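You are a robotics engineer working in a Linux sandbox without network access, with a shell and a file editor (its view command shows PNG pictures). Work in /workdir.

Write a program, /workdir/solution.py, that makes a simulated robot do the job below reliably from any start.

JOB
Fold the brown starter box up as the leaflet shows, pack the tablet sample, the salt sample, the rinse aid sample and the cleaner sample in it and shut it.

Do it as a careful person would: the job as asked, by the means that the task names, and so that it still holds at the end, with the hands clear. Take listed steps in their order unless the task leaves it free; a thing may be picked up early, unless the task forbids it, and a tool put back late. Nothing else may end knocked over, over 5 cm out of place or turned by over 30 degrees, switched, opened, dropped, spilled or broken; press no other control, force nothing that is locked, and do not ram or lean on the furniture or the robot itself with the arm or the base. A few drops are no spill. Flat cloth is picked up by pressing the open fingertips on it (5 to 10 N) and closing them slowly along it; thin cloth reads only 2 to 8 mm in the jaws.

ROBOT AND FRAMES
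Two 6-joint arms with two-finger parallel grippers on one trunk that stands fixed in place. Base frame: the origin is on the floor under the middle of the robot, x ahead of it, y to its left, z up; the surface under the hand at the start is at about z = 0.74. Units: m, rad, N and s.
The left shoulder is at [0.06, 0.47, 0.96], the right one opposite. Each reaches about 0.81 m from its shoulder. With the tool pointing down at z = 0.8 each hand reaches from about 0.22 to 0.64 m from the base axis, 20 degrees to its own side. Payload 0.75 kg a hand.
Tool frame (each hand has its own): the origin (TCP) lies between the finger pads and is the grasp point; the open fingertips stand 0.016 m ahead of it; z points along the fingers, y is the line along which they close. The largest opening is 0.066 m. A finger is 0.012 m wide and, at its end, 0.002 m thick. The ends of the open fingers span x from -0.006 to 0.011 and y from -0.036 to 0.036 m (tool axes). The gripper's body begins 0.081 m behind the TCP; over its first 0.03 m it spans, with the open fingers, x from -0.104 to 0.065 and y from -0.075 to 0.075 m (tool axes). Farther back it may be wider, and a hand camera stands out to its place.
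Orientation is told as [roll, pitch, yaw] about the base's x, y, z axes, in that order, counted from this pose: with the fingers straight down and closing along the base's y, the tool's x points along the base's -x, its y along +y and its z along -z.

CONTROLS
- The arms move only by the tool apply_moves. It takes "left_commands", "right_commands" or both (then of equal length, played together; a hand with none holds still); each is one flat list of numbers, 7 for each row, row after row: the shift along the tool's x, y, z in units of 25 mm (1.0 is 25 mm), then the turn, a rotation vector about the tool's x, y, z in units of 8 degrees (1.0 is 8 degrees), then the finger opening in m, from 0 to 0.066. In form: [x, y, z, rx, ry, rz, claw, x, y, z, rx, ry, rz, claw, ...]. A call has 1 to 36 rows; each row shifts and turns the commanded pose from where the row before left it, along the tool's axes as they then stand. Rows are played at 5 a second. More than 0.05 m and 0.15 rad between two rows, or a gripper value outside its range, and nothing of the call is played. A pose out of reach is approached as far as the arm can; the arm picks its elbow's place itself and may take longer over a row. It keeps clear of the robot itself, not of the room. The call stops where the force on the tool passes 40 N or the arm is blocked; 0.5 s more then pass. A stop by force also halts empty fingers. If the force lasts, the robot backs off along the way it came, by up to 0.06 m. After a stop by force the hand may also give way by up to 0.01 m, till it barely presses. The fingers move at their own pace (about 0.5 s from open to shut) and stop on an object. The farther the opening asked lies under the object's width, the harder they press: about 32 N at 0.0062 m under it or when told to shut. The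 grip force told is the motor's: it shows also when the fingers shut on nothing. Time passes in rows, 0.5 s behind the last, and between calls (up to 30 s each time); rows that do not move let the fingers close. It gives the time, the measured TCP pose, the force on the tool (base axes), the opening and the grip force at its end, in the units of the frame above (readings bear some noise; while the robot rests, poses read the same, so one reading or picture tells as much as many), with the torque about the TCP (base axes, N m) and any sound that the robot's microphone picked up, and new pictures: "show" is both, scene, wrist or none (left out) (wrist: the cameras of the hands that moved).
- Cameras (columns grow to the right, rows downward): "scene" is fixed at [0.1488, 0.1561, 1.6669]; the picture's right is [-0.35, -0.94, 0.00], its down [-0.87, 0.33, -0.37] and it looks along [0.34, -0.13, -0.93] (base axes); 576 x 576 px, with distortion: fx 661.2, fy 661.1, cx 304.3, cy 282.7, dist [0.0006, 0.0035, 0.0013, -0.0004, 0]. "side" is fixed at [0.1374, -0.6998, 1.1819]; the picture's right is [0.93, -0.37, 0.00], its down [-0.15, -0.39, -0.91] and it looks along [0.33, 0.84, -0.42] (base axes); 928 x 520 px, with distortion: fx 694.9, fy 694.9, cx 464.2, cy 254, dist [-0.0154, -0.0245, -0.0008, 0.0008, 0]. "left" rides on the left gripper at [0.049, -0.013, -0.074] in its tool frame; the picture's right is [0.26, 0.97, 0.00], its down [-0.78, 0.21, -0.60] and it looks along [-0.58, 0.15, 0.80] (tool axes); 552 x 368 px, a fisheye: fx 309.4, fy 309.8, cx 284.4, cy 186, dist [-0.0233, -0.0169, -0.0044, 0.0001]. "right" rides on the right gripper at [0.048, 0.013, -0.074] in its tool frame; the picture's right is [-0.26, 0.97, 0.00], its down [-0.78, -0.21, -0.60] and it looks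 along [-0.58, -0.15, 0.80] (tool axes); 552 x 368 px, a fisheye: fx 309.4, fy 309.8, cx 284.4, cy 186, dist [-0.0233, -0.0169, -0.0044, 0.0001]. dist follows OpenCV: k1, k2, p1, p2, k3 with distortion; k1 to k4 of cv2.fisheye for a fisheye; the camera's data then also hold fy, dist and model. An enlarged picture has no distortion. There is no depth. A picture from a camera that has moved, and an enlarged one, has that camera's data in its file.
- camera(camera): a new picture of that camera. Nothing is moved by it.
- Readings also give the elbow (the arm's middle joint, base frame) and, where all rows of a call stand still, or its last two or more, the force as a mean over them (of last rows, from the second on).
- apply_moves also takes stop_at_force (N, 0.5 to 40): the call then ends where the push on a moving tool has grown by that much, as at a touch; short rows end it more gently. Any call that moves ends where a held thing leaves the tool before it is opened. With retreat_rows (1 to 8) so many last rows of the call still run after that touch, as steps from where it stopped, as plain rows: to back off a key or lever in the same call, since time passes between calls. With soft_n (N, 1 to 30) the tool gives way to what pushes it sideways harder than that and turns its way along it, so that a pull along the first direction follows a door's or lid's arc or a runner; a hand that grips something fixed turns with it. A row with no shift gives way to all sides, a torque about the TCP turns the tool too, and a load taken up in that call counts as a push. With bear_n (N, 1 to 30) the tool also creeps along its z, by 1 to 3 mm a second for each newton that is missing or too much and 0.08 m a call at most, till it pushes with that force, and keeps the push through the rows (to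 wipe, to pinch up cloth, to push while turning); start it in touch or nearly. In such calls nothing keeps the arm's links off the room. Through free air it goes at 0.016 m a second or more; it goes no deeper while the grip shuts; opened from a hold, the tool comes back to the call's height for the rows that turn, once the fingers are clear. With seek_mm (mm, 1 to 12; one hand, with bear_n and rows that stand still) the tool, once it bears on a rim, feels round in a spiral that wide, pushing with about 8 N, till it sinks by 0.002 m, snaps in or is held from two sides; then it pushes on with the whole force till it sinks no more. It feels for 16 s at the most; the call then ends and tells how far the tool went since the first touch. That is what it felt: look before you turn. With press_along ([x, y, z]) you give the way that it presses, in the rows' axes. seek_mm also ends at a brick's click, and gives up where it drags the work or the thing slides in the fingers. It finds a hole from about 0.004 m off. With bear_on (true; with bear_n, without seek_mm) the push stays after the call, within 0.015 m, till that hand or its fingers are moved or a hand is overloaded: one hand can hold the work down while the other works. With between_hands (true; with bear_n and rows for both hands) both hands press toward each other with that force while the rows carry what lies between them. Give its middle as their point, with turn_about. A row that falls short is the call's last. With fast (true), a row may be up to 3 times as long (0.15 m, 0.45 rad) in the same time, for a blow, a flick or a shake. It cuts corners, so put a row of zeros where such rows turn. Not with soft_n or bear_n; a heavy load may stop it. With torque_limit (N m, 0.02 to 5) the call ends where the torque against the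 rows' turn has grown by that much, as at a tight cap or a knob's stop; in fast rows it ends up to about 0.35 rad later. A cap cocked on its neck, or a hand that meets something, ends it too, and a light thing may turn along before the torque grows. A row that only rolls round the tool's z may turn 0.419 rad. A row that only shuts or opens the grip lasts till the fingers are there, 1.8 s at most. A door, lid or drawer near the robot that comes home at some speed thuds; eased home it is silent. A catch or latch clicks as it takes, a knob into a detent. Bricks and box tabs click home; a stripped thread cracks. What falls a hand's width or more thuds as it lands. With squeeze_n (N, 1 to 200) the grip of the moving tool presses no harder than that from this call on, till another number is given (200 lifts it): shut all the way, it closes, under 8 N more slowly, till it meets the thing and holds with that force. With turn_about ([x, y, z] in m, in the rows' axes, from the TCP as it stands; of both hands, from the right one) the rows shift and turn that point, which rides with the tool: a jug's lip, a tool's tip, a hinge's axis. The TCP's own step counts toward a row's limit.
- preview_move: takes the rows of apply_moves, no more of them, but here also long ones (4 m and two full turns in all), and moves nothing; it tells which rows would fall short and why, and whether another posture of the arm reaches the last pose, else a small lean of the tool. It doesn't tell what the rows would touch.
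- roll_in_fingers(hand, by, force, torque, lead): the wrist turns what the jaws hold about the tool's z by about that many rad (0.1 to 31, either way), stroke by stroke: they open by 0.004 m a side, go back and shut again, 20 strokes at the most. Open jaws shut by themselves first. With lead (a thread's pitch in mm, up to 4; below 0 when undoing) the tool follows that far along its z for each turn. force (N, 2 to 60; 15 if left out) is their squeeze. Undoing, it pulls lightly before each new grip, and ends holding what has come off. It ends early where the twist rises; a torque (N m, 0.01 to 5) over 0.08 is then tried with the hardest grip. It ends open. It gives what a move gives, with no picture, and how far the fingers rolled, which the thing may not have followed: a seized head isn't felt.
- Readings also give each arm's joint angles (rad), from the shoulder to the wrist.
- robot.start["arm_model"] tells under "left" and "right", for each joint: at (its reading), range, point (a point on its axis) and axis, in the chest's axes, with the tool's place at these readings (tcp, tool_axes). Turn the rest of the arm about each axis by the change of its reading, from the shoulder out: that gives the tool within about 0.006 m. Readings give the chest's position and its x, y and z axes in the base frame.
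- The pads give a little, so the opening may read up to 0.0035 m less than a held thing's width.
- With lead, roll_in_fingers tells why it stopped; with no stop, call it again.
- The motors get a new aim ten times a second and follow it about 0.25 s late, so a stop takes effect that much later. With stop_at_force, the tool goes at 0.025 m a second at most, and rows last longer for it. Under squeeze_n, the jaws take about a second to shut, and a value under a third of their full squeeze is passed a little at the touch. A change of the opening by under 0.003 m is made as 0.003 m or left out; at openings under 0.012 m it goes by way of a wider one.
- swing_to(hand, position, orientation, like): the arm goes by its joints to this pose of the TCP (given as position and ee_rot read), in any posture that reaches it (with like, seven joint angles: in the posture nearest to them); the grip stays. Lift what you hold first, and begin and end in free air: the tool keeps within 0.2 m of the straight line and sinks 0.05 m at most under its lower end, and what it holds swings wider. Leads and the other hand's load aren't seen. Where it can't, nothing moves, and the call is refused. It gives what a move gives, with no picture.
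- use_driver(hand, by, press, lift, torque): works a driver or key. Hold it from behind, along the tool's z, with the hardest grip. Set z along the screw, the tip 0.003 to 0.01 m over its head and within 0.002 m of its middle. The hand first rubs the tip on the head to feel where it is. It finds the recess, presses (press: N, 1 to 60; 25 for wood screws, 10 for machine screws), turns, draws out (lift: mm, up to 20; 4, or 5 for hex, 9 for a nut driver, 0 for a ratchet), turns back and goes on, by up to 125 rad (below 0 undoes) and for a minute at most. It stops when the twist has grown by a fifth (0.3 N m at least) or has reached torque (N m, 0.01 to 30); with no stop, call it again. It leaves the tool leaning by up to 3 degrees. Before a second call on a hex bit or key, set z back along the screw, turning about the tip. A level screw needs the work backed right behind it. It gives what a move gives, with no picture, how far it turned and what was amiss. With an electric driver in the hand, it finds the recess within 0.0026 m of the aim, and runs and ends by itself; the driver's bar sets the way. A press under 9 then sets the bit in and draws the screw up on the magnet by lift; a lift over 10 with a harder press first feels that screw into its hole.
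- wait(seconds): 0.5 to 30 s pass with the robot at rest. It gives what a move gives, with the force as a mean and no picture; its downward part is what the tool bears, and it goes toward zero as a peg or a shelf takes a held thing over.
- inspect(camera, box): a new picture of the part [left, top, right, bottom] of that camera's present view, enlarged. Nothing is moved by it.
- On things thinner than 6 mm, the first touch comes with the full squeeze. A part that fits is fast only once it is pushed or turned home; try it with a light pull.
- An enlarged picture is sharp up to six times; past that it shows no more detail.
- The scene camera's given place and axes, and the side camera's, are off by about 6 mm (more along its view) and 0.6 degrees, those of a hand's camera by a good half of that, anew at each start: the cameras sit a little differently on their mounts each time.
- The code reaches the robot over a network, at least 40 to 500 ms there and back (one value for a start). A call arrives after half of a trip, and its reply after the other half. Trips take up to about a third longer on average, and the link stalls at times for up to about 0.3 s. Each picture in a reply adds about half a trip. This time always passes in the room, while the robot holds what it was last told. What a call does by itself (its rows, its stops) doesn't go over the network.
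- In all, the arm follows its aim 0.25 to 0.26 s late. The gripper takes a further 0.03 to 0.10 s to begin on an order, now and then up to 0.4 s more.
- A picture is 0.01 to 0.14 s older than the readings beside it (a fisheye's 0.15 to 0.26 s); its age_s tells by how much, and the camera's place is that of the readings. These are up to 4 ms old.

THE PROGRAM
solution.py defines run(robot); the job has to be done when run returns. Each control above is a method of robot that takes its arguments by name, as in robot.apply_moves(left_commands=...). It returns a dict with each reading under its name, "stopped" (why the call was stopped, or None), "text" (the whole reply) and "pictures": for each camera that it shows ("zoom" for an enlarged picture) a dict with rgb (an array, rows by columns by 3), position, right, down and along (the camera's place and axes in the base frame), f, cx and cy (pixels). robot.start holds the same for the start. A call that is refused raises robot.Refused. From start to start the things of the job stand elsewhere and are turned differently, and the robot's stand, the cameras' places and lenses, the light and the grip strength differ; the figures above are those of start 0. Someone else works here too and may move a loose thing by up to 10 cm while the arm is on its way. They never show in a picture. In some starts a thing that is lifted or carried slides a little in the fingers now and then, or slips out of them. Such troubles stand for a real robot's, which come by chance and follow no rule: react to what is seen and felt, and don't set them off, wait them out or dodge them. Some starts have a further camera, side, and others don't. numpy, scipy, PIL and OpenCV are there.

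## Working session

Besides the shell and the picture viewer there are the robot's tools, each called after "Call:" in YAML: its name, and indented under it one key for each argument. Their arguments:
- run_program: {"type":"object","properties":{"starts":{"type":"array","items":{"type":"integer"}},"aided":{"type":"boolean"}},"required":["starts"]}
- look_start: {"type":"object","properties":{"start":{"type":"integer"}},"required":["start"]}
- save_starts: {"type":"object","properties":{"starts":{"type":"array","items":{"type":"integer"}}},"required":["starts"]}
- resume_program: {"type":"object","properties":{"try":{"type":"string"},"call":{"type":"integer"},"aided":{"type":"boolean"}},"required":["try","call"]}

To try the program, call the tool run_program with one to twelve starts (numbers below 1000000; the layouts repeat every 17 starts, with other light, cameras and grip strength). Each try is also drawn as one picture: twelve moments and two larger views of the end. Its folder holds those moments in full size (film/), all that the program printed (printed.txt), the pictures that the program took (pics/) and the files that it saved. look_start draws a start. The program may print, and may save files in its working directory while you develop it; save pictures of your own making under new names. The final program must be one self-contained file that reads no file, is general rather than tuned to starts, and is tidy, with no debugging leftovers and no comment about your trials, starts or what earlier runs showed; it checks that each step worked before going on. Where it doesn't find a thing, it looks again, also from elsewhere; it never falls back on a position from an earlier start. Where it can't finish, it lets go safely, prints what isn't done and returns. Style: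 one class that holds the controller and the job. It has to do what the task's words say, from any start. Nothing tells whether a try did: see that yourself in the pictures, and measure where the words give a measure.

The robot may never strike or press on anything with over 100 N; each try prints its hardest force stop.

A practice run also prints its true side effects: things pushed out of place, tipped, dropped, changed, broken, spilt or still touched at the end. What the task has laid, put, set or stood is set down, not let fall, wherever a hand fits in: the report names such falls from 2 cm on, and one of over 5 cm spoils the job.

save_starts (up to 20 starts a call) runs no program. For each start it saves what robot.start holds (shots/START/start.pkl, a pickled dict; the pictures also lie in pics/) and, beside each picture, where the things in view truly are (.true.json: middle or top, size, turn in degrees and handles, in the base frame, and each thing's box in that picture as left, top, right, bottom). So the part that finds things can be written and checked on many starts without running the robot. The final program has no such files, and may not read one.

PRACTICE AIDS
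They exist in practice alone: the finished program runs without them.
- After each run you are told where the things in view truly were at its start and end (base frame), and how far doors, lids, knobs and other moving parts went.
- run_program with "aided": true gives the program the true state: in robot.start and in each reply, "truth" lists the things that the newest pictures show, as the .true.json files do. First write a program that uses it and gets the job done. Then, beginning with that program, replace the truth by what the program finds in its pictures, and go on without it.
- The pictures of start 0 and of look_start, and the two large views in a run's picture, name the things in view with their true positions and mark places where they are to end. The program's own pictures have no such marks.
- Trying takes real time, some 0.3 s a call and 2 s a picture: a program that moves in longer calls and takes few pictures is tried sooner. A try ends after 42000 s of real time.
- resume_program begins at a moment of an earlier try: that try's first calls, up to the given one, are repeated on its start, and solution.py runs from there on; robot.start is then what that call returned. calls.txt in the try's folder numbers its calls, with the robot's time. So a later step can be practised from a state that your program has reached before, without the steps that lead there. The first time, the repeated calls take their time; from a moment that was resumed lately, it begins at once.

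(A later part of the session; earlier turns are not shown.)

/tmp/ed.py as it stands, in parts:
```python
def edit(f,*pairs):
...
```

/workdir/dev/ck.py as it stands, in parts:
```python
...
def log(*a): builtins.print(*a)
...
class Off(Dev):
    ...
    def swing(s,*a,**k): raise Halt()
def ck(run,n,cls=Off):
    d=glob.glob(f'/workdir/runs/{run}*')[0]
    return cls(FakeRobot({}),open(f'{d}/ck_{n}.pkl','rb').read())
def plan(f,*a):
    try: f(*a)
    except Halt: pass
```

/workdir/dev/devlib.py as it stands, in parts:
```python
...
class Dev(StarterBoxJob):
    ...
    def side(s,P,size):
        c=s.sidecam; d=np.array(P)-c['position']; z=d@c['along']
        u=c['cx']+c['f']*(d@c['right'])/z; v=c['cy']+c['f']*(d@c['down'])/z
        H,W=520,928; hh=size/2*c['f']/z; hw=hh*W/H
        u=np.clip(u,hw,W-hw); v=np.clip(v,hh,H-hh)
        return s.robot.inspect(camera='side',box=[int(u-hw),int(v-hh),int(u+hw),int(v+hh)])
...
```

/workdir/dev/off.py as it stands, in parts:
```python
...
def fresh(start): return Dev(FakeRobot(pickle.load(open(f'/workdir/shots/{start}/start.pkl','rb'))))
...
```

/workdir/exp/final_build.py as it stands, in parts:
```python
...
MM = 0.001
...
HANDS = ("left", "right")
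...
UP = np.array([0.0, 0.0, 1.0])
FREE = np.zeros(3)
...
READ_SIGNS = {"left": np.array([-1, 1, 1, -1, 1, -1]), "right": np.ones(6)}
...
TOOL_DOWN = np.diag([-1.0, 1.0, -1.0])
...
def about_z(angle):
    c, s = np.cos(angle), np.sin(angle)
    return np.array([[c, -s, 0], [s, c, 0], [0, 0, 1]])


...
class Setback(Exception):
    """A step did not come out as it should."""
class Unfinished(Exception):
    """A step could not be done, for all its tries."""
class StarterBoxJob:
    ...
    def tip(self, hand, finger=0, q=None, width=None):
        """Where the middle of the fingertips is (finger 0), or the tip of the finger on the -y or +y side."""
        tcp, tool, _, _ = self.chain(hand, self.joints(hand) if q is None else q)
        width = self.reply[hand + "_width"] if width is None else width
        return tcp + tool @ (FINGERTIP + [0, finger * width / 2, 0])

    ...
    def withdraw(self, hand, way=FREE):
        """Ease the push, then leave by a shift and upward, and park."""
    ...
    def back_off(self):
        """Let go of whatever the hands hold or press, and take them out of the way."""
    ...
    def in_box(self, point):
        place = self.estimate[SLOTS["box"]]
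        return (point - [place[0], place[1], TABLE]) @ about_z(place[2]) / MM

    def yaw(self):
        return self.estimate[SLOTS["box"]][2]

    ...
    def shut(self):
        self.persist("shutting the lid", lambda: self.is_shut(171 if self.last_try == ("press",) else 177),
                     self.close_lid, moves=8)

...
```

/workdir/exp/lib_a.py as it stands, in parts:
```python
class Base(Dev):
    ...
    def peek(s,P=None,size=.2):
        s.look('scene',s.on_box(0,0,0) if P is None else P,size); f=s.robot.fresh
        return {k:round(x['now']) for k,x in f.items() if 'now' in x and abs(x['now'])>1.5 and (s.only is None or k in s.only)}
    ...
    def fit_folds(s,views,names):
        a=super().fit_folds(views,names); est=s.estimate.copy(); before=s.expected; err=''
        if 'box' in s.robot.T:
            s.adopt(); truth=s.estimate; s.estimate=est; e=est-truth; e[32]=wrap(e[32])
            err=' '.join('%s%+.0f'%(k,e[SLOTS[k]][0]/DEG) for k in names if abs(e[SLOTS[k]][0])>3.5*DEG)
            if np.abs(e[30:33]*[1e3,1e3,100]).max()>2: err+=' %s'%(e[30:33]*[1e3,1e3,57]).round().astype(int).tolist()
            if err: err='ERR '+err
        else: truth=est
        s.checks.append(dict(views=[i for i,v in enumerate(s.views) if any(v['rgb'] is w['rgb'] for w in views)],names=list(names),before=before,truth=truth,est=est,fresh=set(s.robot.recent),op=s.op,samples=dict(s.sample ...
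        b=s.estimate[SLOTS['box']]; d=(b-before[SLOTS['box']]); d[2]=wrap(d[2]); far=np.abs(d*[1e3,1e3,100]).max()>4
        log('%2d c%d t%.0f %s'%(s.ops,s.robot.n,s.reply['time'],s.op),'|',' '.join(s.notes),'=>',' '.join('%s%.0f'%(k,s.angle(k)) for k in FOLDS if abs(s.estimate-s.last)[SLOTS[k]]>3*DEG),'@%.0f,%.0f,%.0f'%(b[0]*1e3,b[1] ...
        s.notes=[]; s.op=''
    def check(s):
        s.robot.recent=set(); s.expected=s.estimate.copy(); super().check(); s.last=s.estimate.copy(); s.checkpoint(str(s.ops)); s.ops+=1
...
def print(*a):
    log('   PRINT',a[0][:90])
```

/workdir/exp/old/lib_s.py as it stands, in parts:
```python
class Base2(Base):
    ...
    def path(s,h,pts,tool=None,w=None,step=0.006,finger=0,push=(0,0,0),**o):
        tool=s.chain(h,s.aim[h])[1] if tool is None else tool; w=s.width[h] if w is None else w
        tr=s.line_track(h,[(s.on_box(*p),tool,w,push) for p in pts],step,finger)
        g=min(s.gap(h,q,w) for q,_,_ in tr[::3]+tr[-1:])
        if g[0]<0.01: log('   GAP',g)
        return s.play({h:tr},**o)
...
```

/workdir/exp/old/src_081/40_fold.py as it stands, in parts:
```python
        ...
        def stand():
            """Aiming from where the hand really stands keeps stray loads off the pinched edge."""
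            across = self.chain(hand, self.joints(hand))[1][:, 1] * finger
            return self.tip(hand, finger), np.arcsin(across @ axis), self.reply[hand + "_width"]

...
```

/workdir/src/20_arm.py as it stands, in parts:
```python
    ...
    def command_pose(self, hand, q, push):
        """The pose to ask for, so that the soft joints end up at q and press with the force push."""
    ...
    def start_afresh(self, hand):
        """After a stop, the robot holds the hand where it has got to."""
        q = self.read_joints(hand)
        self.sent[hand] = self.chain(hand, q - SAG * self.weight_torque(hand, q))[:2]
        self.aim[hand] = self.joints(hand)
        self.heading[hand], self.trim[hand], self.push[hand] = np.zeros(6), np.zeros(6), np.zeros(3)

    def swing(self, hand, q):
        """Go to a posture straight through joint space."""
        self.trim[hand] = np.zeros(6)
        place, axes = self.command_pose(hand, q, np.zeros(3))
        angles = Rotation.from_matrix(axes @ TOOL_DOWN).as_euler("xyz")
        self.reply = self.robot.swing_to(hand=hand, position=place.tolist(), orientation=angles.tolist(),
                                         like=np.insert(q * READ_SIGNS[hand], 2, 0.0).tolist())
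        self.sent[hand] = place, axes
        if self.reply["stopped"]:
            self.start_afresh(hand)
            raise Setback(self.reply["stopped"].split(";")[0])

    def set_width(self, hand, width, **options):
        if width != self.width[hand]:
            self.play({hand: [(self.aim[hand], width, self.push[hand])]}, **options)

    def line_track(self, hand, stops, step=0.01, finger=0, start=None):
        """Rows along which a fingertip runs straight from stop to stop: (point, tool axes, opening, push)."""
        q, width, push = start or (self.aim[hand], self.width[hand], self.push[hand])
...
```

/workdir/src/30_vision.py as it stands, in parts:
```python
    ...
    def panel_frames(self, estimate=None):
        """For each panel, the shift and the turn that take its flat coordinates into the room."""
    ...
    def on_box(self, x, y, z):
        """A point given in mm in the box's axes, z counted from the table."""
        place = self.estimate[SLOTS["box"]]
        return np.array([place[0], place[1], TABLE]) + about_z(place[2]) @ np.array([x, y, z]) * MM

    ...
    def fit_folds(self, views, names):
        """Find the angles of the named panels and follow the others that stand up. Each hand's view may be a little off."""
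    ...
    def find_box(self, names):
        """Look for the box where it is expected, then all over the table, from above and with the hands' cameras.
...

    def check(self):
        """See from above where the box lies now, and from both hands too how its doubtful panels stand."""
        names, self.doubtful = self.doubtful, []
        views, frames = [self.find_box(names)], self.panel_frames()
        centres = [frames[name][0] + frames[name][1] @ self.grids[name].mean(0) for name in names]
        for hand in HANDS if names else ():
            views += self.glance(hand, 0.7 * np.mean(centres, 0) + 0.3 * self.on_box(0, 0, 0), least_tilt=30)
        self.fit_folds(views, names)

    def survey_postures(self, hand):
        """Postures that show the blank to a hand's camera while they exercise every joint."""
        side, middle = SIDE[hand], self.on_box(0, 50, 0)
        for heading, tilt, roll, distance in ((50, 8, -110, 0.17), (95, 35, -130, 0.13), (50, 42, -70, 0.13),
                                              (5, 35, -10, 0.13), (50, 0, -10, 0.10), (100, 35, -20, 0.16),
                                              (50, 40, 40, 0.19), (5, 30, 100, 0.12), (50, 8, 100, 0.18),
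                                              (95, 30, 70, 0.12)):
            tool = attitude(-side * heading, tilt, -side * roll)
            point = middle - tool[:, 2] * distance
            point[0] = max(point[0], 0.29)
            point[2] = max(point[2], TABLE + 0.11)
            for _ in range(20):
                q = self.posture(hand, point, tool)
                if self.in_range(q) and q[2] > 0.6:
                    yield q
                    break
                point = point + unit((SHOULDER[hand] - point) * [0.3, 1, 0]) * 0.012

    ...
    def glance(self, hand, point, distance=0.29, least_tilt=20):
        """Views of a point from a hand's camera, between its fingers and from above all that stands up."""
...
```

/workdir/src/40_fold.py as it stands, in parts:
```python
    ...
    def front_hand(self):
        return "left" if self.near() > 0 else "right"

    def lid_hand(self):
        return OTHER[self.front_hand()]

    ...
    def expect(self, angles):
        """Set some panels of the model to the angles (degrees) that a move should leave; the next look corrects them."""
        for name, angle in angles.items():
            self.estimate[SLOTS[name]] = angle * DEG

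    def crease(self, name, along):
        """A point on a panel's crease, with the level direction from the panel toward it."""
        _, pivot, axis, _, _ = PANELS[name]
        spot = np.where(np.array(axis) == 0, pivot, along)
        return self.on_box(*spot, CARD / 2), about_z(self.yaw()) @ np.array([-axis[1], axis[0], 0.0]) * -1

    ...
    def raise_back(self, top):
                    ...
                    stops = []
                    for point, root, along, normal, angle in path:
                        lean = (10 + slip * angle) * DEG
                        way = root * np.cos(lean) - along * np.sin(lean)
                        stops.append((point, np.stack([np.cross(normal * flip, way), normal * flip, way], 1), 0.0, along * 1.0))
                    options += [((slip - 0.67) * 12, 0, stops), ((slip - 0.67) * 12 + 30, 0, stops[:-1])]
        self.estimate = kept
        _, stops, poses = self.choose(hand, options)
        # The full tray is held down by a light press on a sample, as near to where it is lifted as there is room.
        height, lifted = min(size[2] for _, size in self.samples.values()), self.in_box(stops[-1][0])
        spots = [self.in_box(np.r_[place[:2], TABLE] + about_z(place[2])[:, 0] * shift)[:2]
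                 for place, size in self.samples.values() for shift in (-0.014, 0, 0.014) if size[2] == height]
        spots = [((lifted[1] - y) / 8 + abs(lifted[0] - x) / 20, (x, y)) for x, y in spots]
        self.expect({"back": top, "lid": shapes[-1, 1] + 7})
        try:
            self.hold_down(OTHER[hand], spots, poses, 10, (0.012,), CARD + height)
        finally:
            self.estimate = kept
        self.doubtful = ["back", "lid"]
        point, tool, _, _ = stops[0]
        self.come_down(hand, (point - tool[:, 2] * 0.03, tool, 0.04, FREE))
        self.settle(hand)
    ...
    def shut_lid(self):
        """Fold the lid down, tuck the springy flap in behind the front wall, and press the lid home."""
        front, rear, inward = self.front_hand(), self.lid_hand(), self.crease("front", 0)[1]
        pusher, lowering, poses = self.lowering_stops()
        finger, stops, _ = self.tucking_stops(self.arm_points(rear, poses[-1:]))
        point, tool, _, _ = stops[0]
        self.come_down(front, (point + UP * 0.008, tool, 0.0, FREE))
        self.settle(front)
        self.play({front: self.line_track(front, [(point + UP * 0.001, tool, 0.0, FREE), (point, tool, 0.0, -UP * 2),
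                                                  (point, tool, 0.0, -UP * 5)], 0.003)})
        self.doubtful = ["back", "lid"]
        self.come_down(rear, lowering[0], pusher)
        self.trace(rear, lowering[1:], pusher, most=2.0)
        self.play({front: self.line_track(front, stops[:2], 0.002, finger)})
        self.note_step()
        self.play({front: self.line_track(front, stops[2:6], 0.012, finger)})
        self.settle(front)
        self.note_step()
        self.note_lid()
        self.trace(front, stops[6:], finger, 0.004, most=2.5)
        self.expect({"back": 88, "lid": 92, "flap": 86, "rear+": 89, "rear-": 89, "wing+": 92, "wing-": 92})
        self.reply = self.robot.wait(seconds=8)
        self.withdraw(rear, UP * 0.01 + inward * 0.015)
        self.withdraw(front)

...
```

View /workdir/view/sheet.png

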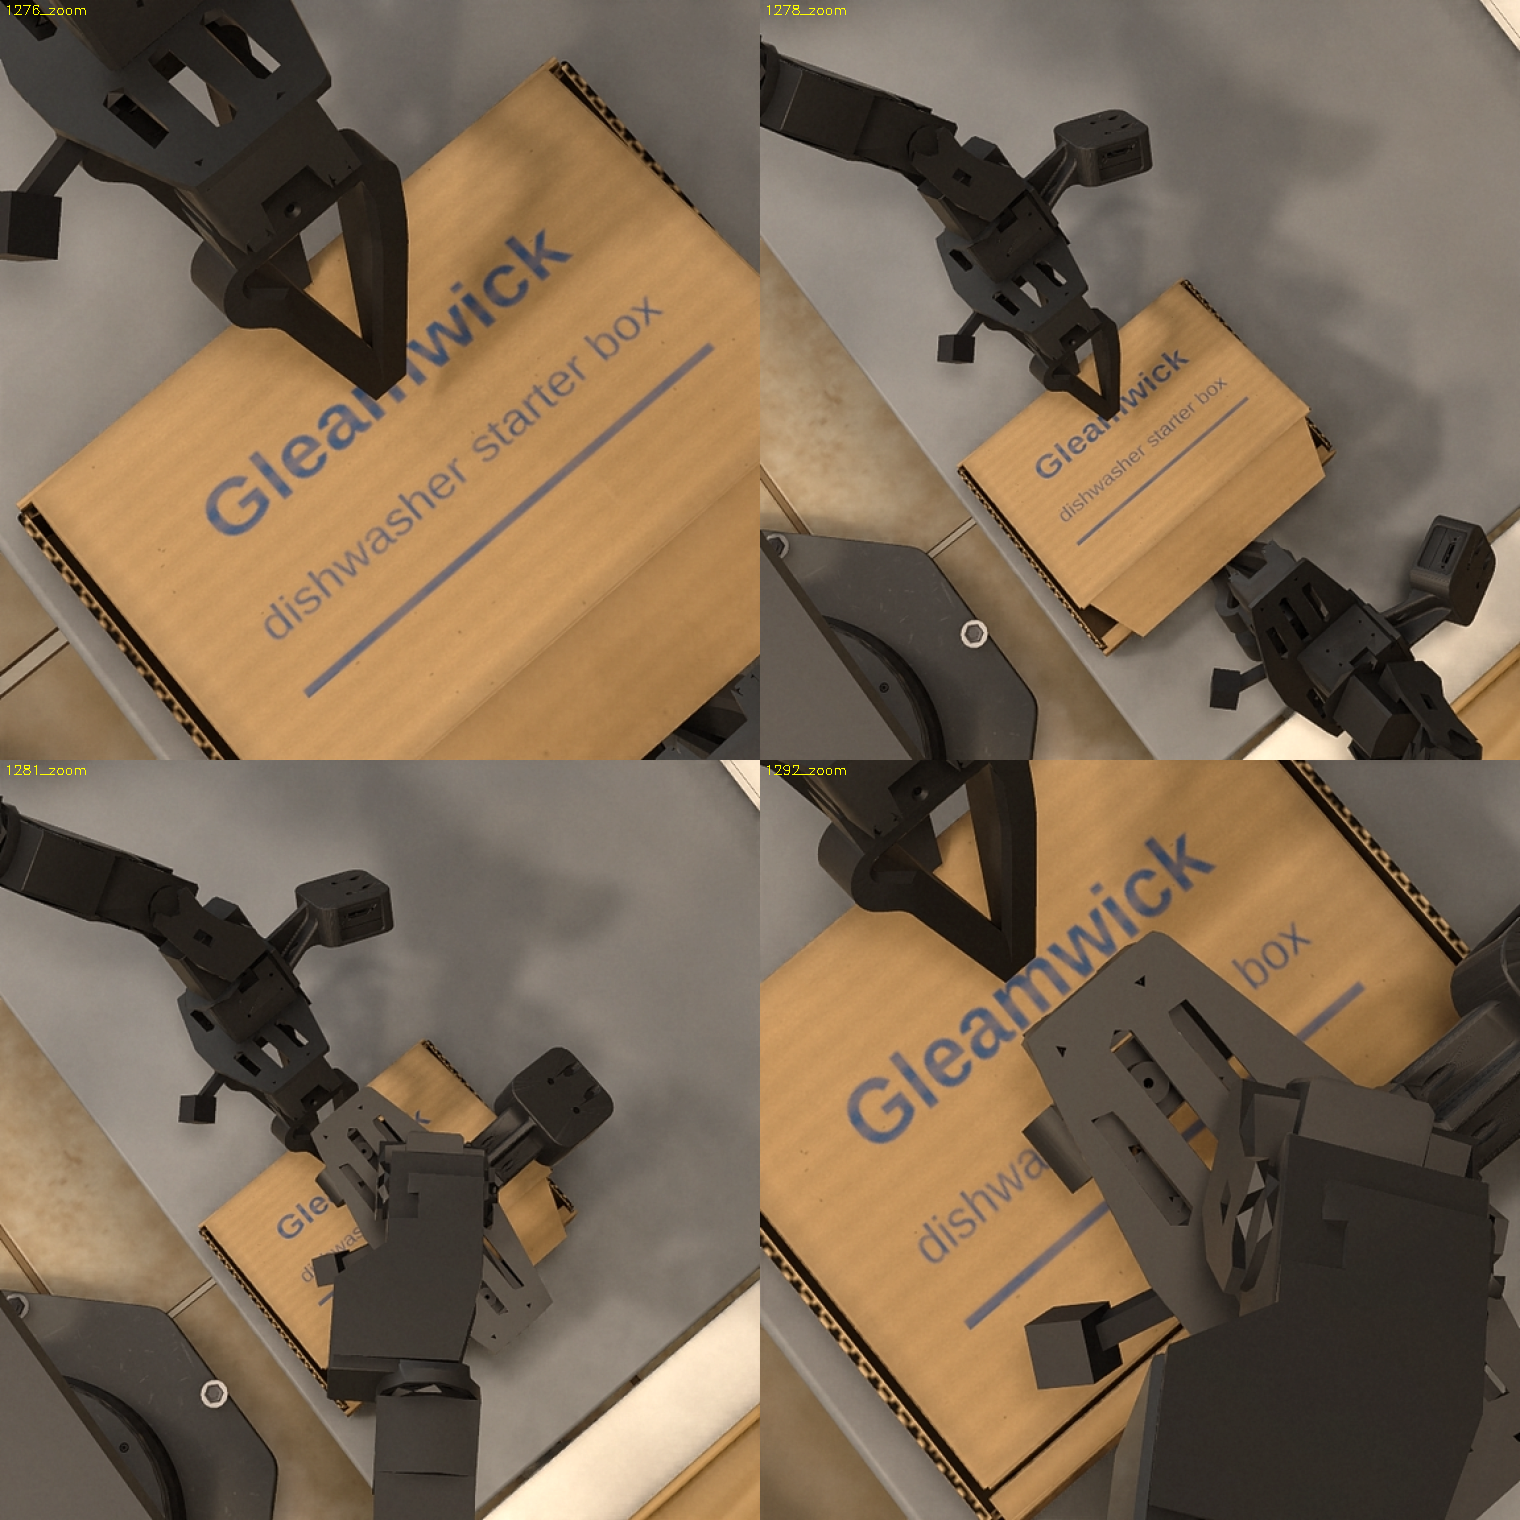

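```bash
cd /workdir && for r in runs/11[5-9]_*; do grep -h 'shut_lid' $r/log.txt 2>/dev/null | cut -c1-230 | sed "s|^|${r#runs/} |"; done; cat dev/devlib.py | head -150
```

```text
115_start17 39 c1272 t2204 shut_lid | held back90 lid60 top back90 inner99 lid60 rear-90 rear+90 top back90 lid61 rear-90 rear+90 inner99 held back87 lid91 => back88 lid101 flap86 rear+89 rear-89 @388,57,-179 d[0, 6, 0] a0.70/0.81 ERR lid+9
115_start21 37 c1178 t2200 shut_lid | held back90 lid61 top top82 back90 flap64 lid61 rear-90 rear+90 top back90 flap64 lid61 rear-90 rear+90 top82 held back87 lid93 => back86 lid104 flap86 rear+89 rear-89 wing-92 @376,72,179 d[0, 5, 0] a0.69
115_start22 36 c1174 t1976 shut_lid | held back90 lid58 top back90 flap65 lid58 rear+90 rear-90 top flap65 back90 lid58 rear+90 rear-90 held back87 lid92 => back89 lid94 flap86 rear+89 wing+92 rear-89 @391,-91,1 d[0, -6, 0] a0.70/0.75 
115_start24 33 c1127 t1988 shut_lid | held back90 lid62 top back90 lid62 rear-90 rear+90 top back90 lid62 rear-90 rear+90 held back87 lid92 => back88 lid102 flap86 rear+89 rear-89 wing-92 @386,56,180 d[0, 5, 0] a0.66/0.75 ERR lid+10
115_start29 34 c1151 t2140 shut_lid | held back91 lid62 top back90 inner98 lid62 rear-90 rear+90 top back90 lid62 rear-90 rear+90 inner98 held back87 lid92 => back87 lid102 flap86 rear+89 rear-89 wing-92 @390,59,-179 d[1, 5, 0] a0.70/0.74 ERR
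115_start31 36 c1112 t2076 shut_lid | held back90 lid61 top back90 lid61 rear-90 rear+90 top back90 lid61 rear-90 rear+90 held back87 lid92 => back87 lid102 flap86 rear+89 rear-89 wing-92 @389,55,-179 d[0, 5, 0] a0.70/0.77 ERR lid+10
115_start32 37 c1176 t2083 shut_lid | held back90 lid60 top top82 inner97 back90 lid60 ear-90 rear-90 ear+90 rear+90 top back90 lid60 rear-90 rear+90 top82 inner97 held back87 lid92 => back87 lid92 flap86 rear+89 rear-89 wing-92 @395,65,178 d
115_start33 35 c1136 t1981 shut_lid | held back90 lid62 top back90 inner95 flap60 lid62 rear+90 rear-90 top back90 flap60 lid62 rear+90 rear-90 inner95 held back87 lid91 => back88 lid101 flap86 rear+89 wing+92 rear-89 wing-92   a0.67/0.76 ERR
116_start35 37 c1198 t1972 shut_lid | held back90 lid63 top top83 flap65 back90 inner96 lid62 rear-90 rear+90 top back90 flap65 lid62 rear-90 rear+90 top83 inner96 held back87 lid92 => back88 lid91 flap86 rear+89 rear-89 wing-92 @391,64,179 d
116_start36 33 c1093 t1894 shut_lid | held back90 lid62 top back90 lid62 rear-90 ear+90 rear+90 top back90 lid62 rear-90 rear+90 held back87 lid92 => back88 lid100 flap86 rear+89 rear-89 wing-92 @389,57,-179 d[1, 5, 0] a0.65/0.75 ERR lid+8
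116_start37 37 c1207 t2251 shut_lid | held back90 lid61 top back90 lid61 rear-90 ear-90 ear+90 rear+90 top back90 lid61 rear-90 rear+90 held back87 lid92 => back86 lid102 flap86 rear+89 rear-89 wing-92 @386,58,180 d[-1, 6, 0] a0.71/0.74 ERR l
116_start40 35 c1115 t1849 shut_lid | held back91 lid61 top back90 lid61 rear-90 rear+90 top back90 lid61 rear-90 rear+90 held back87 lid90 => back87 lid101 flap86 side+93 rear+89 rear-89 wing-92 @392,58,-179 d[-2, 7, 0] a0.70/0.79 ERR lid+11
116_start42 37 c1248 t2174 shut_lid | held back90 lid60 top back90 lid60 rear-90 rear+90 top back90 lid60 rear-90 rear+90 held back87 lid92 => back88 lid101 flap86 rear+89 rear-89 wing-92 @388,53,179 d[-3, 5, 0] a0.63/0.82 ERR lid+9
116_start43 35 c1099 t1904 shut_lid | held back90 lid61 top back90 lid61 rear+90 rear-90 top back90 lid62 rear+90 rear-90 held back87 lid91 => back89 lid97 flap86 rear+89 wing+92 rear-89   a0.65/0.73 ERR lid+6
116_start45 35 c1167 t1930 shut_lid | held back90 lid61 top back90 lid61 rear-90 rear+90 top back90 lid61 rear-90 rear+90 held back87 lid92 => back87 lid104 flap86 rear+89 wing+92 rear-89 wing-92 @391,58,180 d[0, 4, 0] a0.72/0.75 ERR lid+10
116_start47 34 c1113 t2007 shut_lid | held back90 lid61 top back90 flap64 lid61 rear-90 rear+90 top back90 flap64 lid61 rear-90 rear+90 held back87 lid92 => back86 lid103 flap86 rear+89 wing+92 rear-89 wing-92 @392,59,-180 d[0, 7, 0] a0.68/0.
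116_start48 33 c1087 t1975 shut_lid | held back90 lid60 top back90 lid61 rear-90 rear+90 top back90 lid61 rear-90 rear+90 held back87 lid92 => back88 lid98 flap86 rear+89 rear-89 wing-92 @389,57,-181 d[0, 5, 0] a0.56/0.75 ERR lid+6
119_start1012 41 c1328 t2516 shut_lid | held back90 lid62 top back90 lid62 rear+90 rear-90 top back90 lid62 rear+90 rear-90 held back87 lid92 => back88 lid102 flap86 rear+89 wing+92 side-93 rear-89 wing-92   a0.60/0.82 ERR lid+9
119_start1013 39 c1227 t2290 shut_lid | held back91 lid62 top flap64 back90 lid62 rear-90 rear+90 top back90 flap64 lid62 rear-90 rear+90 held back87 lid91 => back86 lid103 flap86 rear+89 rear-89 wing-92 @386,56,-179 d[1, 7, 0] a0.72/0.75 ERR l
119_start1014 36 c1199 t2297 shut_lid | held back90 lid62 top back90 inner97 lid62 rear-90 rear+90 top back90 lid62 rear-90 rear+90 inner97 held back87 lid91 => back87 lid102 flap86 rear+89 wing+92 rear-89 wing-92 @387,56,-179 d[0, 7, 0] a0.71/
119_start1015 35 c1180 t2323 shut_lid | held back91 lid61 top back90 flap66 lid61 rear-90 rear+90 top back90 flap66 lid61 rear-90 rear+90 held back87 lid92 => back86 lid102 flap86 side+92 rear+89 rear-89 wing-92 @388,60,180 d[-1, 8, 0] a0.70/0.
119_start1016 34 c1127 t2093 shut_lid | held back90 lid61 top back90 flap65 lid61 rear-90 rear+90 top back90 flap65 lid61 rear-90 rear+90 held back87 lid92 => back87 lid103 flap86 rear+89 rear-89 wing-92 @388,59,-179 d[0, 7, 0] a0.69/0.75 ERR l
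119_start1017 36 c1184 t2059 shut_lid | held back90 lid61 top flap67 back90 lid62 rear-90 rear+90 top back90 flap67 lid62 rear-90 rear+90 held back87 lid92 => back87 lid102 flap86 rear+89 wing+92 rear-89 wing-92 @389,53,-179 d[0, 6, 0] a0.65/0.
119_start1018 39 c1244 t2153 shut_lid | held back90 lid59 top back90 lid60 rear-90 rear+90 top back90 lid60 rear-90 rear+90 held back87 lid92 => back87 lid104 flap86 rear+89 rear-89 wing-92 @390,66,180 d[-1, 7, 0] a0.70/0.76 ERR lid+10
119_start1019 35 c1209 t2066 shut_lid | held back90 lid62 top flap64 back90 inner101 lid62 rear+90 rear-90 top back90 flap64 lid62 rear+90 rear-90 inner101 held back87 lid92 => back88 lid101 flap86 rear+89 wing+92 rear-89 wing-92 @384,-54,-2 d[
119_start1029 39 c1256 t2132 shut_lid | held back90 lid63 top top81 back90 lid63 rear+90 rear-90 top back90 lid63 rear+90 rear-90 top81 held back87 lid92 => back89 lid90 flap86 rear+89 wing+92 rear-89 @388,-59,-0 d[0, -5, 0] a0.69/0.73 

import pickle, builtins, time
np.set_printoptions(precision=2,suppress=True,linewidth=200)
_LOG=open('log.txt','w') if not globals().get('OFFLINE') else None
def log(*a): builtins.print(*a,file=_LOG,flush=True)
TN={'front wall':'front','wall top':'top','inner wall':'inner','back wall':'back','lid':'lid','lid flap':'flap'}
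for _s,_m in(('right','+'),('left','-')): TN.update({_s+' side':'side'+_m,_s+' front ear':'ear'+_m,_s+' back ear':'rear'+_m,_s+' lid wing':'wing'+_m})
class Spy:
    def __init__(s,r,n=0): s.r=r; s.n=n; s.start=r.start; s.Refused=r.Refused; s.T={}; s.fresh={}; s.recent=set(); s.note(r.start)
    def look_near(s,j): pass
    def note(s,r):
        t=r.get('truth') or []
        if isinstance(t,dict): t=t['things']
        s.fresh={}
        for x in t:
            n=x['name'].replace('brown starter box ',''); s.fresh[TN.get(n,n.replace('brown starter ',''))]=x
        s.T.update(s.fresh); s.recent|=set(s.fresh)
    def __getattr__(s,k):
        def f(**a):
            r=getattr(s.r,k)(**a); s.n+=1
            if r.get('pictures'): s.note(r)
            if r.get('stopped'): log('   STOP call',s.n,r['stopped'][:75])
            for l in r.get('text','').split('\n'):
                if any(w in l for w in('sound','heard','click','short','microphone','reach')): log('   TEXT call',s.n,l.replace('approached as far as the arm can','')[:130])
            return r
        return f
KEEP=('estimate','sent','aim','heading','trim','push','width','mount','scene_camera')
class Dev(StarterBoxJob):
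    def __init__(s,robot,state=None):
        s.shots=0; s.views=[]
        if state is None: super().__init__(Spy(robot))
        else:
            st=pickle.loads(state); s.__dict__.update(st); s.robot=Spy(robot,st['_n']); s.robot.T={**st.get('_T',{}),**s.robot.T}; s.rims=s.card_rims(); s.slabs=s.card_slabs(); s.grids=s.panel_grids()
            s.scene_camera['rgb']=np.zeros((576,576,3),np.uint8)
    def checkpoint(s,name):
        st={k:v for k,v in s.__dict__.items() if k not in('robot','edges','rims','slabs','grids','views','shots','checks')}; st['_n']=s.robot.n; st['_T']=s.robot.T
        st['scene_camera']={k:v for k,v in s.scene_camera.items() if k!='rgb'}; st['reply']={k:v for k,v in s.reply.items() if k not in('pictures','arm_model','truth')}
        open(f'ck_{name}.pkl','wb').write(pickle.dumps(st))
    def as_view(s,camera,picture):
        v=super().as_view(camera,picture); s.views.append(dict({k:x for k,x in v.items() if k not in('brown','light','dark','hidden')},T=dict(s.robot.T),fresh=list(s.robot.fresh),est=s.estimate.copy(),n=s.robot.n)); return v
    def dump(s): pickle.dump(dict(views=s.views,mount=s.mount,scene_camera=s.scene_camera,estimate=s.estimate,checks=getattr(s,'checks',[])),open('views.pkl','wb'))
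    def rep(s,h,f=0,tag=''):
        q=s.joints(h); p=s.in_box(s.tip(h,f)); a=s.in_box(s.tip(h,f,s.aim[h],s.width[h]))
        log('t%.0f c%d'%(s.reply['time'],s.robot.n),tag,h,'aim',a.round(1),'tip',p.round(1),'dq',np.degrees(q-s.aim[h]).round(1),'F',s.reply[h+'_contact_force'],'w',s.reply[h+'_width'])
    def truth(s,P=None,size=0.36,tag=''):
        v=s.look('scene',s.on_box(0,0,0) if P is None else P,size); t=s.robot.fresh
        log('   TRUE',tag,{k:x['now'] for k,x in t.items() if 'now' in x and abs(x['now'])>0.5},[t['box'][k] for k in('centre','yaw','tilt')] if 'box' in t else ''); return v
    def adopt(s):
        T=s.robot.T; b=T['box']; yaw=b['yaw']*DEG
        if not hasattr(s,'gauge'): s.gauge=(s.estimate[SLOTS['box']][:2]-b['centre'][:2]) if not getattr(s,'ops',0) else np.array([.003,.001])
        s.estimate[SLOTS['box']]=[*(s.gauge+b['centre'][:2]),yaw]
        for k in FOLDS:
            if k in s.robot.recent: s.estimate[SLOTS[k]]=T[k]['now']*DEG
    def side(s,P,size):
        c=s.sidecam; d=np.array(P)-c['position']; z=d@c['along']
        u=c['cx']+c['f']*(d@c['right'])/z; v=c['cy']+c['f']*(d@c['down'])/z
        H,W=520,928; hh=size/2*c['f']/z; hw=hh*W/H
        u=np.clip(u,hw,W-hw); v=np.clip(v,hh,H-hh)
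        return s.robot.inspect(camera='side',box=[int(u-hw),int(v-hh),int(u+hw),int(v+hh)])
    def overlay(s,view,matches=(),scale=1,arms=False,wire=False):
        im=cv2.resize(np.ascontiguousarray(view['rgb'][:,:,::-1]),None,fx=scale,fy=scale,interpolation=cv2.INTER_CUBIC)
        px=lambda q:(int((q[0]+.5)*scale),int((q[1]+.5)*scale))
        if arms:
            m=cv2.resize(s.hidden_by_arms(view),None,fx=scale,fy=scale)>0.5; cs,_=cv2.findContours(m.astype(np.uint8),cv2.RETR_LIST,cv2.CHAIN_APPROX_NONE); cv2.drawContours(im,cs,-1,(255,255,0),1)
        if wire:
            for n,(sh,ax) in s.panel_frames().items():
                c=np.array(PANELS[n][3],float); c=np.vstack([np.linspace(a,b,6) for a,b in zip(c,np.roll(c,-1,0))]); P=sh+np.c_[c,c[:,0]*0]*MM@ax.T
                cv2.polylines(im,[np.array([px(q) for q in s.project(view,P)])],True,(255,255,255),1)
        for m in matches:
            if m['view'] is view:
                for q,g,f in zip(m['targets'],m['good'],m['found']): cv2.circle(im,px(q),1,(0,255,0) if g else (0,0,255) if f else (255,0,0),-1)
        return im
def devrun(robot,cls,state=None):
    d=cls(robot,state)
    if state is None and 'side' in robot.start['pictures']: d.sidecam={k:v for k,v in robot.start['pictures']['side'].items() if k!='rgb'}
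    try: d.main()
    except Exception:
        import traceback; log(traceback.format_exc()[-500:] if not isinstance(__import__('sys').exc_info()[1],Unfinished) else 'UNFINISHED'); builtins.print('EXC')
    finally: d.dump()
```

```bash
cd /workdir && python3 - <<'E'
import sys; sys.path.insert(0,'dev')
from ed import edit
edit('src/20_arm.py',("    def swing(self, hand, q):","    def set_width("),'''    def swing(self, hand, q):
        """Go to a posture straight through joint space."""
        before = self.aim[hand]
        self.trim[hand] = np.zeros(6)
        place, axes = self.command_pose(hand, q, np.zeros(3))
        angles = Rotation.from_matrix(axes @ TOOL_DOWN).as_euler("xyz")
        try:
            self.reply = self.robot.swing_to(hand=hand, position=place.tolist(), orientation=angles.tolist(),
                                             like=np.insert(q * READ_SIGNS[hand], 2, 0.0).tolist())
        except self.robot.Refused:
            self.aim[hand] = before
            raise
        self.sent[hand] = place, axes
        if self.reply["stopped"]:
            self.start_afresh(hand)
            raise Setback(self.reply["stopped"].split(";")[0])

''')
E
cat dev/ed.py; cat dev/ck.py; cat dev/t_rb.py; cat dev/mk.py
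```

```text
def edit(f,*pairs):
    s=open(f).read()
    for a,b in zip(pairs[::2],pairs[1::2]):
        if isinstance(a,tuple):
            i=s.index(a[0]); k=s.index(a[1],i) if a[1] else len(s); s=s[:i]+b+s[k:]
        else:
            assert s.count(a)==1,(s.count(a),a); s=s.replace(a,b)
    open(f,'w').write(s)
exec(open('/workdir/dev/off.py').read())
def log(*a): builtins.print(*a)
class Halt(Exception): pass
class Off(Dev):
    def note_choice(s,hand,cost,finger,stops,poses,lacks):
        if getattr(s,'quiet',0): return
        print('  choice',hand,'cost %.0f'%cost,'lacks',lacks.round(0),'at',s.in_box(stops[0][0]).round(0),'z',(stops[0][1][:,2]@about_z(s.yaw())).round(2))
        for q,w in poses[::2]: print('      q',np.degrees(q).round(0))
    def play(s,*a,**k): raise Halt()
    def swing(s,*a,**k): raise Halt()
def ck(run,n,cls=Off):
    d=glob.glob(f'/workdir/runs/{run}*')[0]
    return cls(FakeRobot({}),open(f'{d}/ck_{n}.pkl','rb').read())
def plan(f,*a):
    try: f(*a)
    except Halt: pass
exec(open('/workdir/dev/ck.py').read())
class O(Off):
    def note_choice(s,hand,cost,finger,stops,poses,lacks): s.res.append('%s%.0f%s'%(hand[0],cost,lacks.round().astype(int).tolist() if lacks.sum()>.5 else ''))
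j=ck('111_start5',32,O); S0=dict(j.samples); e0=j.estimate.copy()
c=j.clutter; b=c[np.abs(c[:,0]-.385)<.14]; print('clutter',b[b[:,1]>.1][:,1].min(),b[b[:,1]<-.1][:,1].max(initial=-1))
for x in(.35,.37,.39):
  for yaw in(0,15):
    print('x',x,'yaw',yaw,end=' ')
    for y in(-.135,-.12,-.10,-.08,-.06):
        j.estimate=e0.copy(); j.estimate[30:33]=x,y,yaw*DEG
        j.samples={n:(np.r_[j.on_box(*SAMPLES[n][2][:2],0)[:2],(yaw+SAMPLES[n][2][2])*DEG],S0[n][1]) for n in S0}; j.res=[]
        try: plan(j.raise_back,70)
        except Setback as e: pass
        print(y,j.res,end=' ')
    print()
"""mk.py exp.py [run_dir checkpoint]: builds solution.py for a practice run"""
import sys,glob,pickle,base64,zlib
src=''.join(open(f).read() for f in sorted(glob.glob('src/[1-8]*.py')))+open('dev/devlib.py').read()+''.join(open(f).read() for f in sorted(glob.glob('exp/lib_*.py')))+open(sys.argv[1]).read()
st='None'
if len(sys.argv)>2:
    d=glob.glob(f'runs/{sys.argv[2]}'+('' if '_' in sys.argv[2] else '*'))[0]; b=open(f'{d}/ck_{sys.argv[3]}.pkl','rb').read(); st=f'__import__("base64").b64decode({base64.b64encode(b)!r})'
    print('resume',d,'call',pickle.loads(b)['_n'])
src+=f'\ndef run(robot): devrun(robot,Exp,{st})\n'
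compile(src,'s','exec'); open('solution.py','w').write(src)
```

```bash
cd /workdir && export OMP_NUM_THREADS=1 OPENBLAS_NUM_THREADS=1 && python3 - <<'E'
import sys; sys.path.insert(0,'dev')
from ed import edit
edit('src/40_fold.py','''        spots = [((lifted[1] - y) / 8 + abs(lifted[0] - x) / 20, (x, y)) for x, y in spots]
''','''        spots = [((lifted[1] - y) / 8 + max(0, -12 - y) + abs(lifted[0] - x) / 20, (x, y)) for x, y in spots]
''','''        # The full tray is held down by a light press on a sample, as near to where it is lifted as there is room.
''','''        # The full tray is held down by a light press on a sample, so near to where it is lifted that it does not tip.
''',
"        self.withdraw(rear, UP * 0.01 + inward * 0.015)\n","        self.withdraw(rear, -lowering[-1][1][:, 2] * 0.045)\n",
'''        front, rear, inward = self.front_hand(), self.lid_hand(), self.crease("front", 0)[1]
''','''        front, rear = self.front_hand(), self.lid_hand()
''')
E
cat > dev/t_rb2.py <<'E'
exec(open('/workdir/dev/ck.py').read())
import re
class O(Off):
    def note_choice(s,hand,cost,finger,stops,poses,lacks):
        s.res.append('%s%.0f%s at %s z%s q%s'%(hand[0],cost,lacks.round().astype(int).tolist() if lacks.sum()>.5 else '',s.in_box(stops[0][0]).round().astype(int)[:2].tolist(),(stops[0][1][:,2]@about_z(s.yaw())).round(1).tolist(),np.degrees(poses[0][0]).round().astype(int).tolist()))
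for d in sorted(glob.glob('/workdir/runs/11[569]_*')):
    L=[l for l in open(d+'/log.txt') if 'raise_back |' in l]
    if not L: continue
    n=int(L[0].split()[0])-1; j=ck(d.split('/')[-1],n,O); j.res=[]
    try: plan(j.raise_back,70)
    except Setback as e: print(e)
    print(d[-8:],j.res[1:])
E
python3 dev/t_rb2.py
```

```text
_start17 ['l19 at [-50, 33] z[0.0, 0.6, -0.8] q[-40, 49, 76, -44, 42, 85]']
_start21 ['l27[0, 0, 4, 0] at [-43, 39] z[0.1, 0.6, -0.8] q[-39, 45, 85, -57, 40, 99]']
_start22 ['r21 at [30, -7] z[0.2, 0.4, -0.9] q[43, 35, 99, 20, 23, -35]']
_start24 ['l27[0, 0, 0, 2] at [-31, -5] z[0.4, 0.4, -0.8] q[-37, 58, 56, -35, 77, 114]']
_start29 ['l23 at [-28, -7] z[0.0, 0.0, -1.0] q[-49, 51, 63, 0, 66, -60]']
_start31 ['l24 at [-28, -9] z[0.4, 0.4, -0.8] q[-36, 58, 57, -35, 77, 115]']
_start32 ['l24[0, 0, 3, 0] at [-45, 36] z[0.0, 0.6, -0.8] q[-39, 48, 80, -54, 41, 95]']
_start33 ['r22[0, 0, 0, 1] at [30, -10] z[0.1, 0.3, -0.9] q[44, 41, 86, 18, 38, -47]']
_start35 ['l26[0, 0, 0, 1] at [-30, -6] z[0.4, 0.4, -0.8] q[-36, 58, 57, -35, 77, 114]']
_start36 ['l23 at [-28, -6] z[0.0, 0.0, -1.0] q[-49, 52, 63, 0, 66, -60]']
_start37 ['l27[0, 0, 4, 0] at [-48, 37] z[-0.1, 0.6, -0.8] q[-42, 45, 87, -59, 28, 88]']
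_start40 ['l25 at [-30, -9] z[0.4, 0.4, -0.8] q[-36, 58, 56, -35, 77, 114]']
_start42 ['l27[0, 0, 4, 0] at [-46, 35] z[0.1, 0.6, -0.8] q[-40, 49, 78, -53, 42, 94]']
_start43 ['r25[0, 0, 0, 1] at [29, -6] z[0.0, 0.0, -1.0] q[49, 52, 62, 0, 66, 60]']
_start45 ['l25[0, 0, 1, 0] at [-28, -7] z[0.0, 0.6, -0.8] q[-37, 42, 93, -61, 38, 105]']
_start47 ['l25[0, 0, 3, 0] at [-48, 36] z[0.1, 0.6, -0.8] q[-39, 49, 78, -54, 42, 94]']
_start48 ['l26[0, 0, 4, 0] at [-46, 37] z[0.2, 0.6, -0.8] q[-38, 54, 67, -48, 56, 100]']
tart1012 ['r23 at [30, -6] z[-0.3, 0.5, -0.8] q[36, 51, 71, 40, 63, -108]']
tart1013 ['l24 at [-28, -4] z[0.0, 0.0, -1.0] q[-49, 52, 61, 0, 67, -60]']
tart1014 ['l24[0, 0, 0, 0] at [-31, -8] z[0.2, 0.5, -0.8] q[-37, 46, 81, -45, 51, 101]']
tart1015 ['l24 at [-29, -7] z[0.4, 0.4, -0.8] q[-36, 58, 57, -35, 77, 115]']
tart1016 ['l24 at [-29, -9] z[0.4, 0.4, -0.8] q[-36, 57, 58, -35, 76, 115]']
tart1017 ['l25 at [-30, -10] z[0.4, 0.4, -0.8] q[-36, 58, 56, -35, 77, 114]']
tart1018 ['l27[0, 0, 4, 0] at [-47, 37] z[0.2, 0.6, -0.8] q[-37, 53, 69, -48, 55, 101]']
tart1019 ['r25[0, 0, 3, 0] at [50, 34] z[0.1, 0.6, -0.8] q[42, 44, 88, 60, 27, -88]']
tart1029 ['r24 at [31, -5] z[-0.4, 0.4, -0.8] q[36, 58, 56, 35, 77, -114]']
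```

```bash
cd /workdir && cat runs/11[0-9]_*/log.txt | grep -o ' a0\.[0-9]*/0\.[0-9]*' | sed 's|.*/||' | sort -n | uniq -c | head -12; cat runs/11[0-9]_*/log.txt | grep -c '=>' ; grep -H ' a0\.[0-9]*/0\.[0-5]' runs/11[0-9]_*/log.txt | cut -c1-250
```

```text
      1 0.31
      2 0.32
      1 0.33
      2 0.68
      4 0.71
      2 0.72
      6 0.73
      3 0.74
     13 0.75
      4 0.76
      3 0.77
      2 0.78
1496
runs/112_start15/log.txt:37 c1476 t2805 shut_lid | held back90 lid60 top top94 inner85 back90 flap62 lid61 top lid28 back48 flap62 rear+86 wing-103 top93 held lid30 back46 => back81 lid93 wing+91 @374,-312,180 d[-28, -457, 1] a0.42/0.32 ERR back+34 l
runs/112_start15/log.txt:38 c1487 t2842 press_lid |  => lid87   a0.42/0.33 ERR back+36 lid+57 [-39, -541, 2]
runs/112_start15/log.txt:39 c1498 t2878 press_lid |  =>    a0.43/0.32 ERR back+37 lid+57 [-39, -541, 2]
runs/112_start15/log.txt:40 c1509 t2915 press_lid |  =>    a0.42/0.31 ERR back+37 lid+58 [-40, -541, 2]
```

```bash
cd /workdir && python3 - <<'E'
import sys; sys.path.insert(0,'dev')
from ed import edit
edit('src/30_vision.py',("    def check(self):","    def survey_postures"),'''    def check(self):
        """See from above where the box lies now, and from both hands too how its doubtful panels stand."""
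        names, self.doubtful, expected = self.doubtful, [], self.estimate.copy()
        for _ in range(3):
            views, frames = [self.find_box(names)], self.panel_frames()
            centres = [frames[name][0] + frames[name][1] @ self.grids[name].mean(0) for name in names]
            for hand in HANDS if names else ():
                views += self.glance(hand, 0.7 * np.mean(centres, 0) + 0.3 * self.on_box(0, 0, 0), least_tilt=30)
            if self.fit_folds(views, names) > 0.5:
                return
            self.estimate = expected.copy()
        raise Unfinished("finding the box again")

''')
E
cat > exp/r1.py <<'E'
class Exp(Base):
    def trace(s,hand,stops,finger=0,step=.005,most=5.0,extra=FREE):
        if s.op!='shut_lid' or hand!=s.lid_hand(): return super().trace(hand,stops,finger,step,most,extra)
        for st in stops:
            extra=StarterBoxJob.trace(s,hand,[st],finger,step,most,extra)
            s.side(s.on_box(0,70,50),.2); t={k:round(x['now']) for k,x in s.robot.fresh.items() if k in('back','lid','rear+','rear-','wing+','wing-')}
            t.update({k:v for k,v in s.peek(None,.4).items() if k in('back','lid','rear+','rear-','wing+','wing-')})
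            log('    ',s.in_box(st[0]).round(0),'other',s.in_box(s.tip(hand,-finger)).round(0),'lag',((st[0]-s.tip(hand,finger))@about_z(s.yaw())/MM).round(0),'F',np.round(s.reply[hand+'_contact_force']).astype(int),t,s.robot.fresh.get('box',{}).get('centre'))
        return extra
    def main(s):
        s.reply=s.robot.start; s.op='?'
        for h in HANDS: s.start_afresh(h)
        s.width={'left':0.0,'right':0.012}
        s.set_width('left',0.04); s.back_off()
        s.expect({'back':28,'lid':4}); s.doubtful=['back','lid']; s.check()
        s.shut(); log('DONE')
E
python3 dev/mk.py exp/r1.py 119_start1012 39
```

```text
resume runs/119_start1012 call 1213
```

Call:
resume_program:
  try: "118_start1012"
  call: 1102
  aided: true

```text
start 1012: the program ran to its end; ended at 2143 s after 20 calls; force stops 0; side effects: none; picture: runs/121_start1012/film.png
truly, at the start (base frame, m): brown starter box middle [0.445, 0.059, 0.741], turned 27.0 degrees; tablet sample middle [0.657, 0.218, 0.749], turned 3.0 degrees; brown starter box inside top [0.444, 0.061, 0.743], turned 27.0 degrees; salt sample middle [0.657, 0.123, 0.749], turned 34.0 degrees; rinse aid sample middle [0.592, -0.12, 0.749], turned -135.0 degrees; cleaner sample middle [0.677, -0.156, 0.749], turned -76.0 degrees; brown starter box left lid wing middle [0.268, 0.179, 0.741], turned to 0.0 degrees (shut 90.0, open 0.0); brown starter box lid middle [0.362, 0.223, 0.741], turned to -0.0 degrees (shut 90.0, open 0.0); brown starter box left back ear middle [0.301, 0.092, 0.741], turned to 0.0 degrees (shut 90.0, open 0.0); brown starter box back wall middle [0.402, 0.144, 0.741], turned to -0.0 degrees (shut 90.0, open 0.0); brown starter box lid flap middle [0.325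, 0.299, 0.741], turned to 0.0 degrees (shut 90.0, open 0.0); brown starter box left side middle [0.343, 0.008, 0.741], turned to 0.0 degrees (shut 90.0, open 0.0); brown starter box right lid wing middle [0.454, 0.272, 0.741], turned to 0.0 degrees (shut 90.0, open 0.0); brass hose adapter middle [0.408, 0.362, 0.759], turned -90.0 degrees; brown starter box right back ear middle [0.504, 0.194, 0.741], turned to 0.0 degrees (shut 90.0, open 0.0); brown starter box right side middle [0.547, 0.111, 0.741], turned to 0.0 degrees (shut 90.0, open 0.0)
truly, at the end (base frame, m): brown starter box middle [0.386, -0.06, 0.741], turned 1.0 degrees; tablet sample middle [0.353, -0.079, 0.752], turned -89.0 degrees; brown starter box inside top [0.386, -0.059, 0.743], turned 1.0 degrees; salt sample middle [0.416, -0.079, 0.752], turned -89.0 degrees; rinse aid sample middle [0.354, -0.025, 0.752], turned 2.0 degrees; cleaner sample middle [0.414, -0.025, 0.752], turned -179.0 degrees; yellow strainer middle [0.398, 0.425, 0.75], turned -90.0 degrees; brass hose adapter middle [0.408, 0.362, 0.759], turned -90.0 degrees; green flow restrictor middle [0.403, 0.48, 0.746], turned -90.0 degrees; bamboo tray middle [0.473, -0.413, 0.751], turned -90.0 degrees; orange coil middle [0.496, 0.461, 0.755], turned -95.0 degrees; blue coil middle [0.496, 0.379, 0.755], turned -83.0 degrees; brown starter box lid flap middle [0.381, 0.16, 0.849], turned to 61.5 degrees (shut 90.0, open 0.0); inlet valve body middle [0.502, 0.59, 0.765], turned -90.0 degrees; black yoke middle [0.583, 0.42, 0.75], turned -86.0 degrees; brown starter box left lid wing middle [0.296, 0.099, 0.808], turned to 91.8 degrees (shut 90.0, open 0.0)
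truly, parts that move: brown starter box left lid wing turns from 90 (shut) to 0 (open) degrees: 0 at the start, 0 to 91.8 on the way, 91.8 at the end; brown starter box lid turns from 90 (shut) to 0 (open) degrees: -0 at the start, -0 to 31.7 on the way, 20.9 at the end; brown starter box left back ear turns from 90 (shut) to 0 (open) degrees: 0 at the start, 0 to 85.5 on the way, 81.5 at the end; brown starter box back wall turns from 90 (shut) to 0 (open) degrees: -0 at the start, -0 to 15 on the way, 15 at the end; brown starter box lid flap turns from 90 (shut) to 0 (open) degrees: 0 at the start, 0 to 61.6 on the way, 61.5 at the end; brown starter box left side turns from 90 (shut) to 0 (open) degrees: 0 at the start, 0 to 88.5 on the way, 88.5 at the end; brown starter box right lid wing turns from 90 (shut) to 0 (open) degrees: 0 at the start, 0 to 102.3 on the way, 102.3 at the end; brown starter box right back ear turns from 90 (shut) to 0 (open) degrees: 0 at the start, 0 to 86.5 on the way, 82 at the end
EXC
```

```bash
cd /workdir && cut -c1-260 runs/121_start1012/log.txt; cat runs/121_start1012/printed.txt | tail -20 | cut -c1-200
```

```text
   TEXT call 1216 left hand out of reach, : row 5 (row 5: the arm would meet the other arm; short by 0.011 m and 0.0 rad)
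39 c1233 t2143 ? |  => back14 lid23    
                                          ~~~~~~~^^
  File "solution.py", line 2188, in check
    s.robot.recent=set(); s.expected=s.estimate.copy(); super().check(); s.last=s.estimate.copy(); s.checkpoint(str(s.ops)); s.ops+=1
                                                        ~~~~~~~~~~~~~^^
  File "solution.py", line 1007, in check
    if self.fit_folds(views, names) > 0.5:
       ^^^^^^^^^^^^^^^^^^^^^^^^^^^^^^^^^^
TypeError: '>' not supported between instances of 'NoneType' and 'float'

EXC
```

```bash
cd /workdir && python3 - <<'E'
import sys; sys.path.insert(0,'dev')
from ed import edit
edit('exp/lib_a.py',"        s.notes=[]; s.op=''\n","        s.notes=[]; s.op=''; return a\n")
E
python3 dev/mk.py exp/r1.py 119_start1012 39
```

```text
resume runs/119_start1012 call 1213
```

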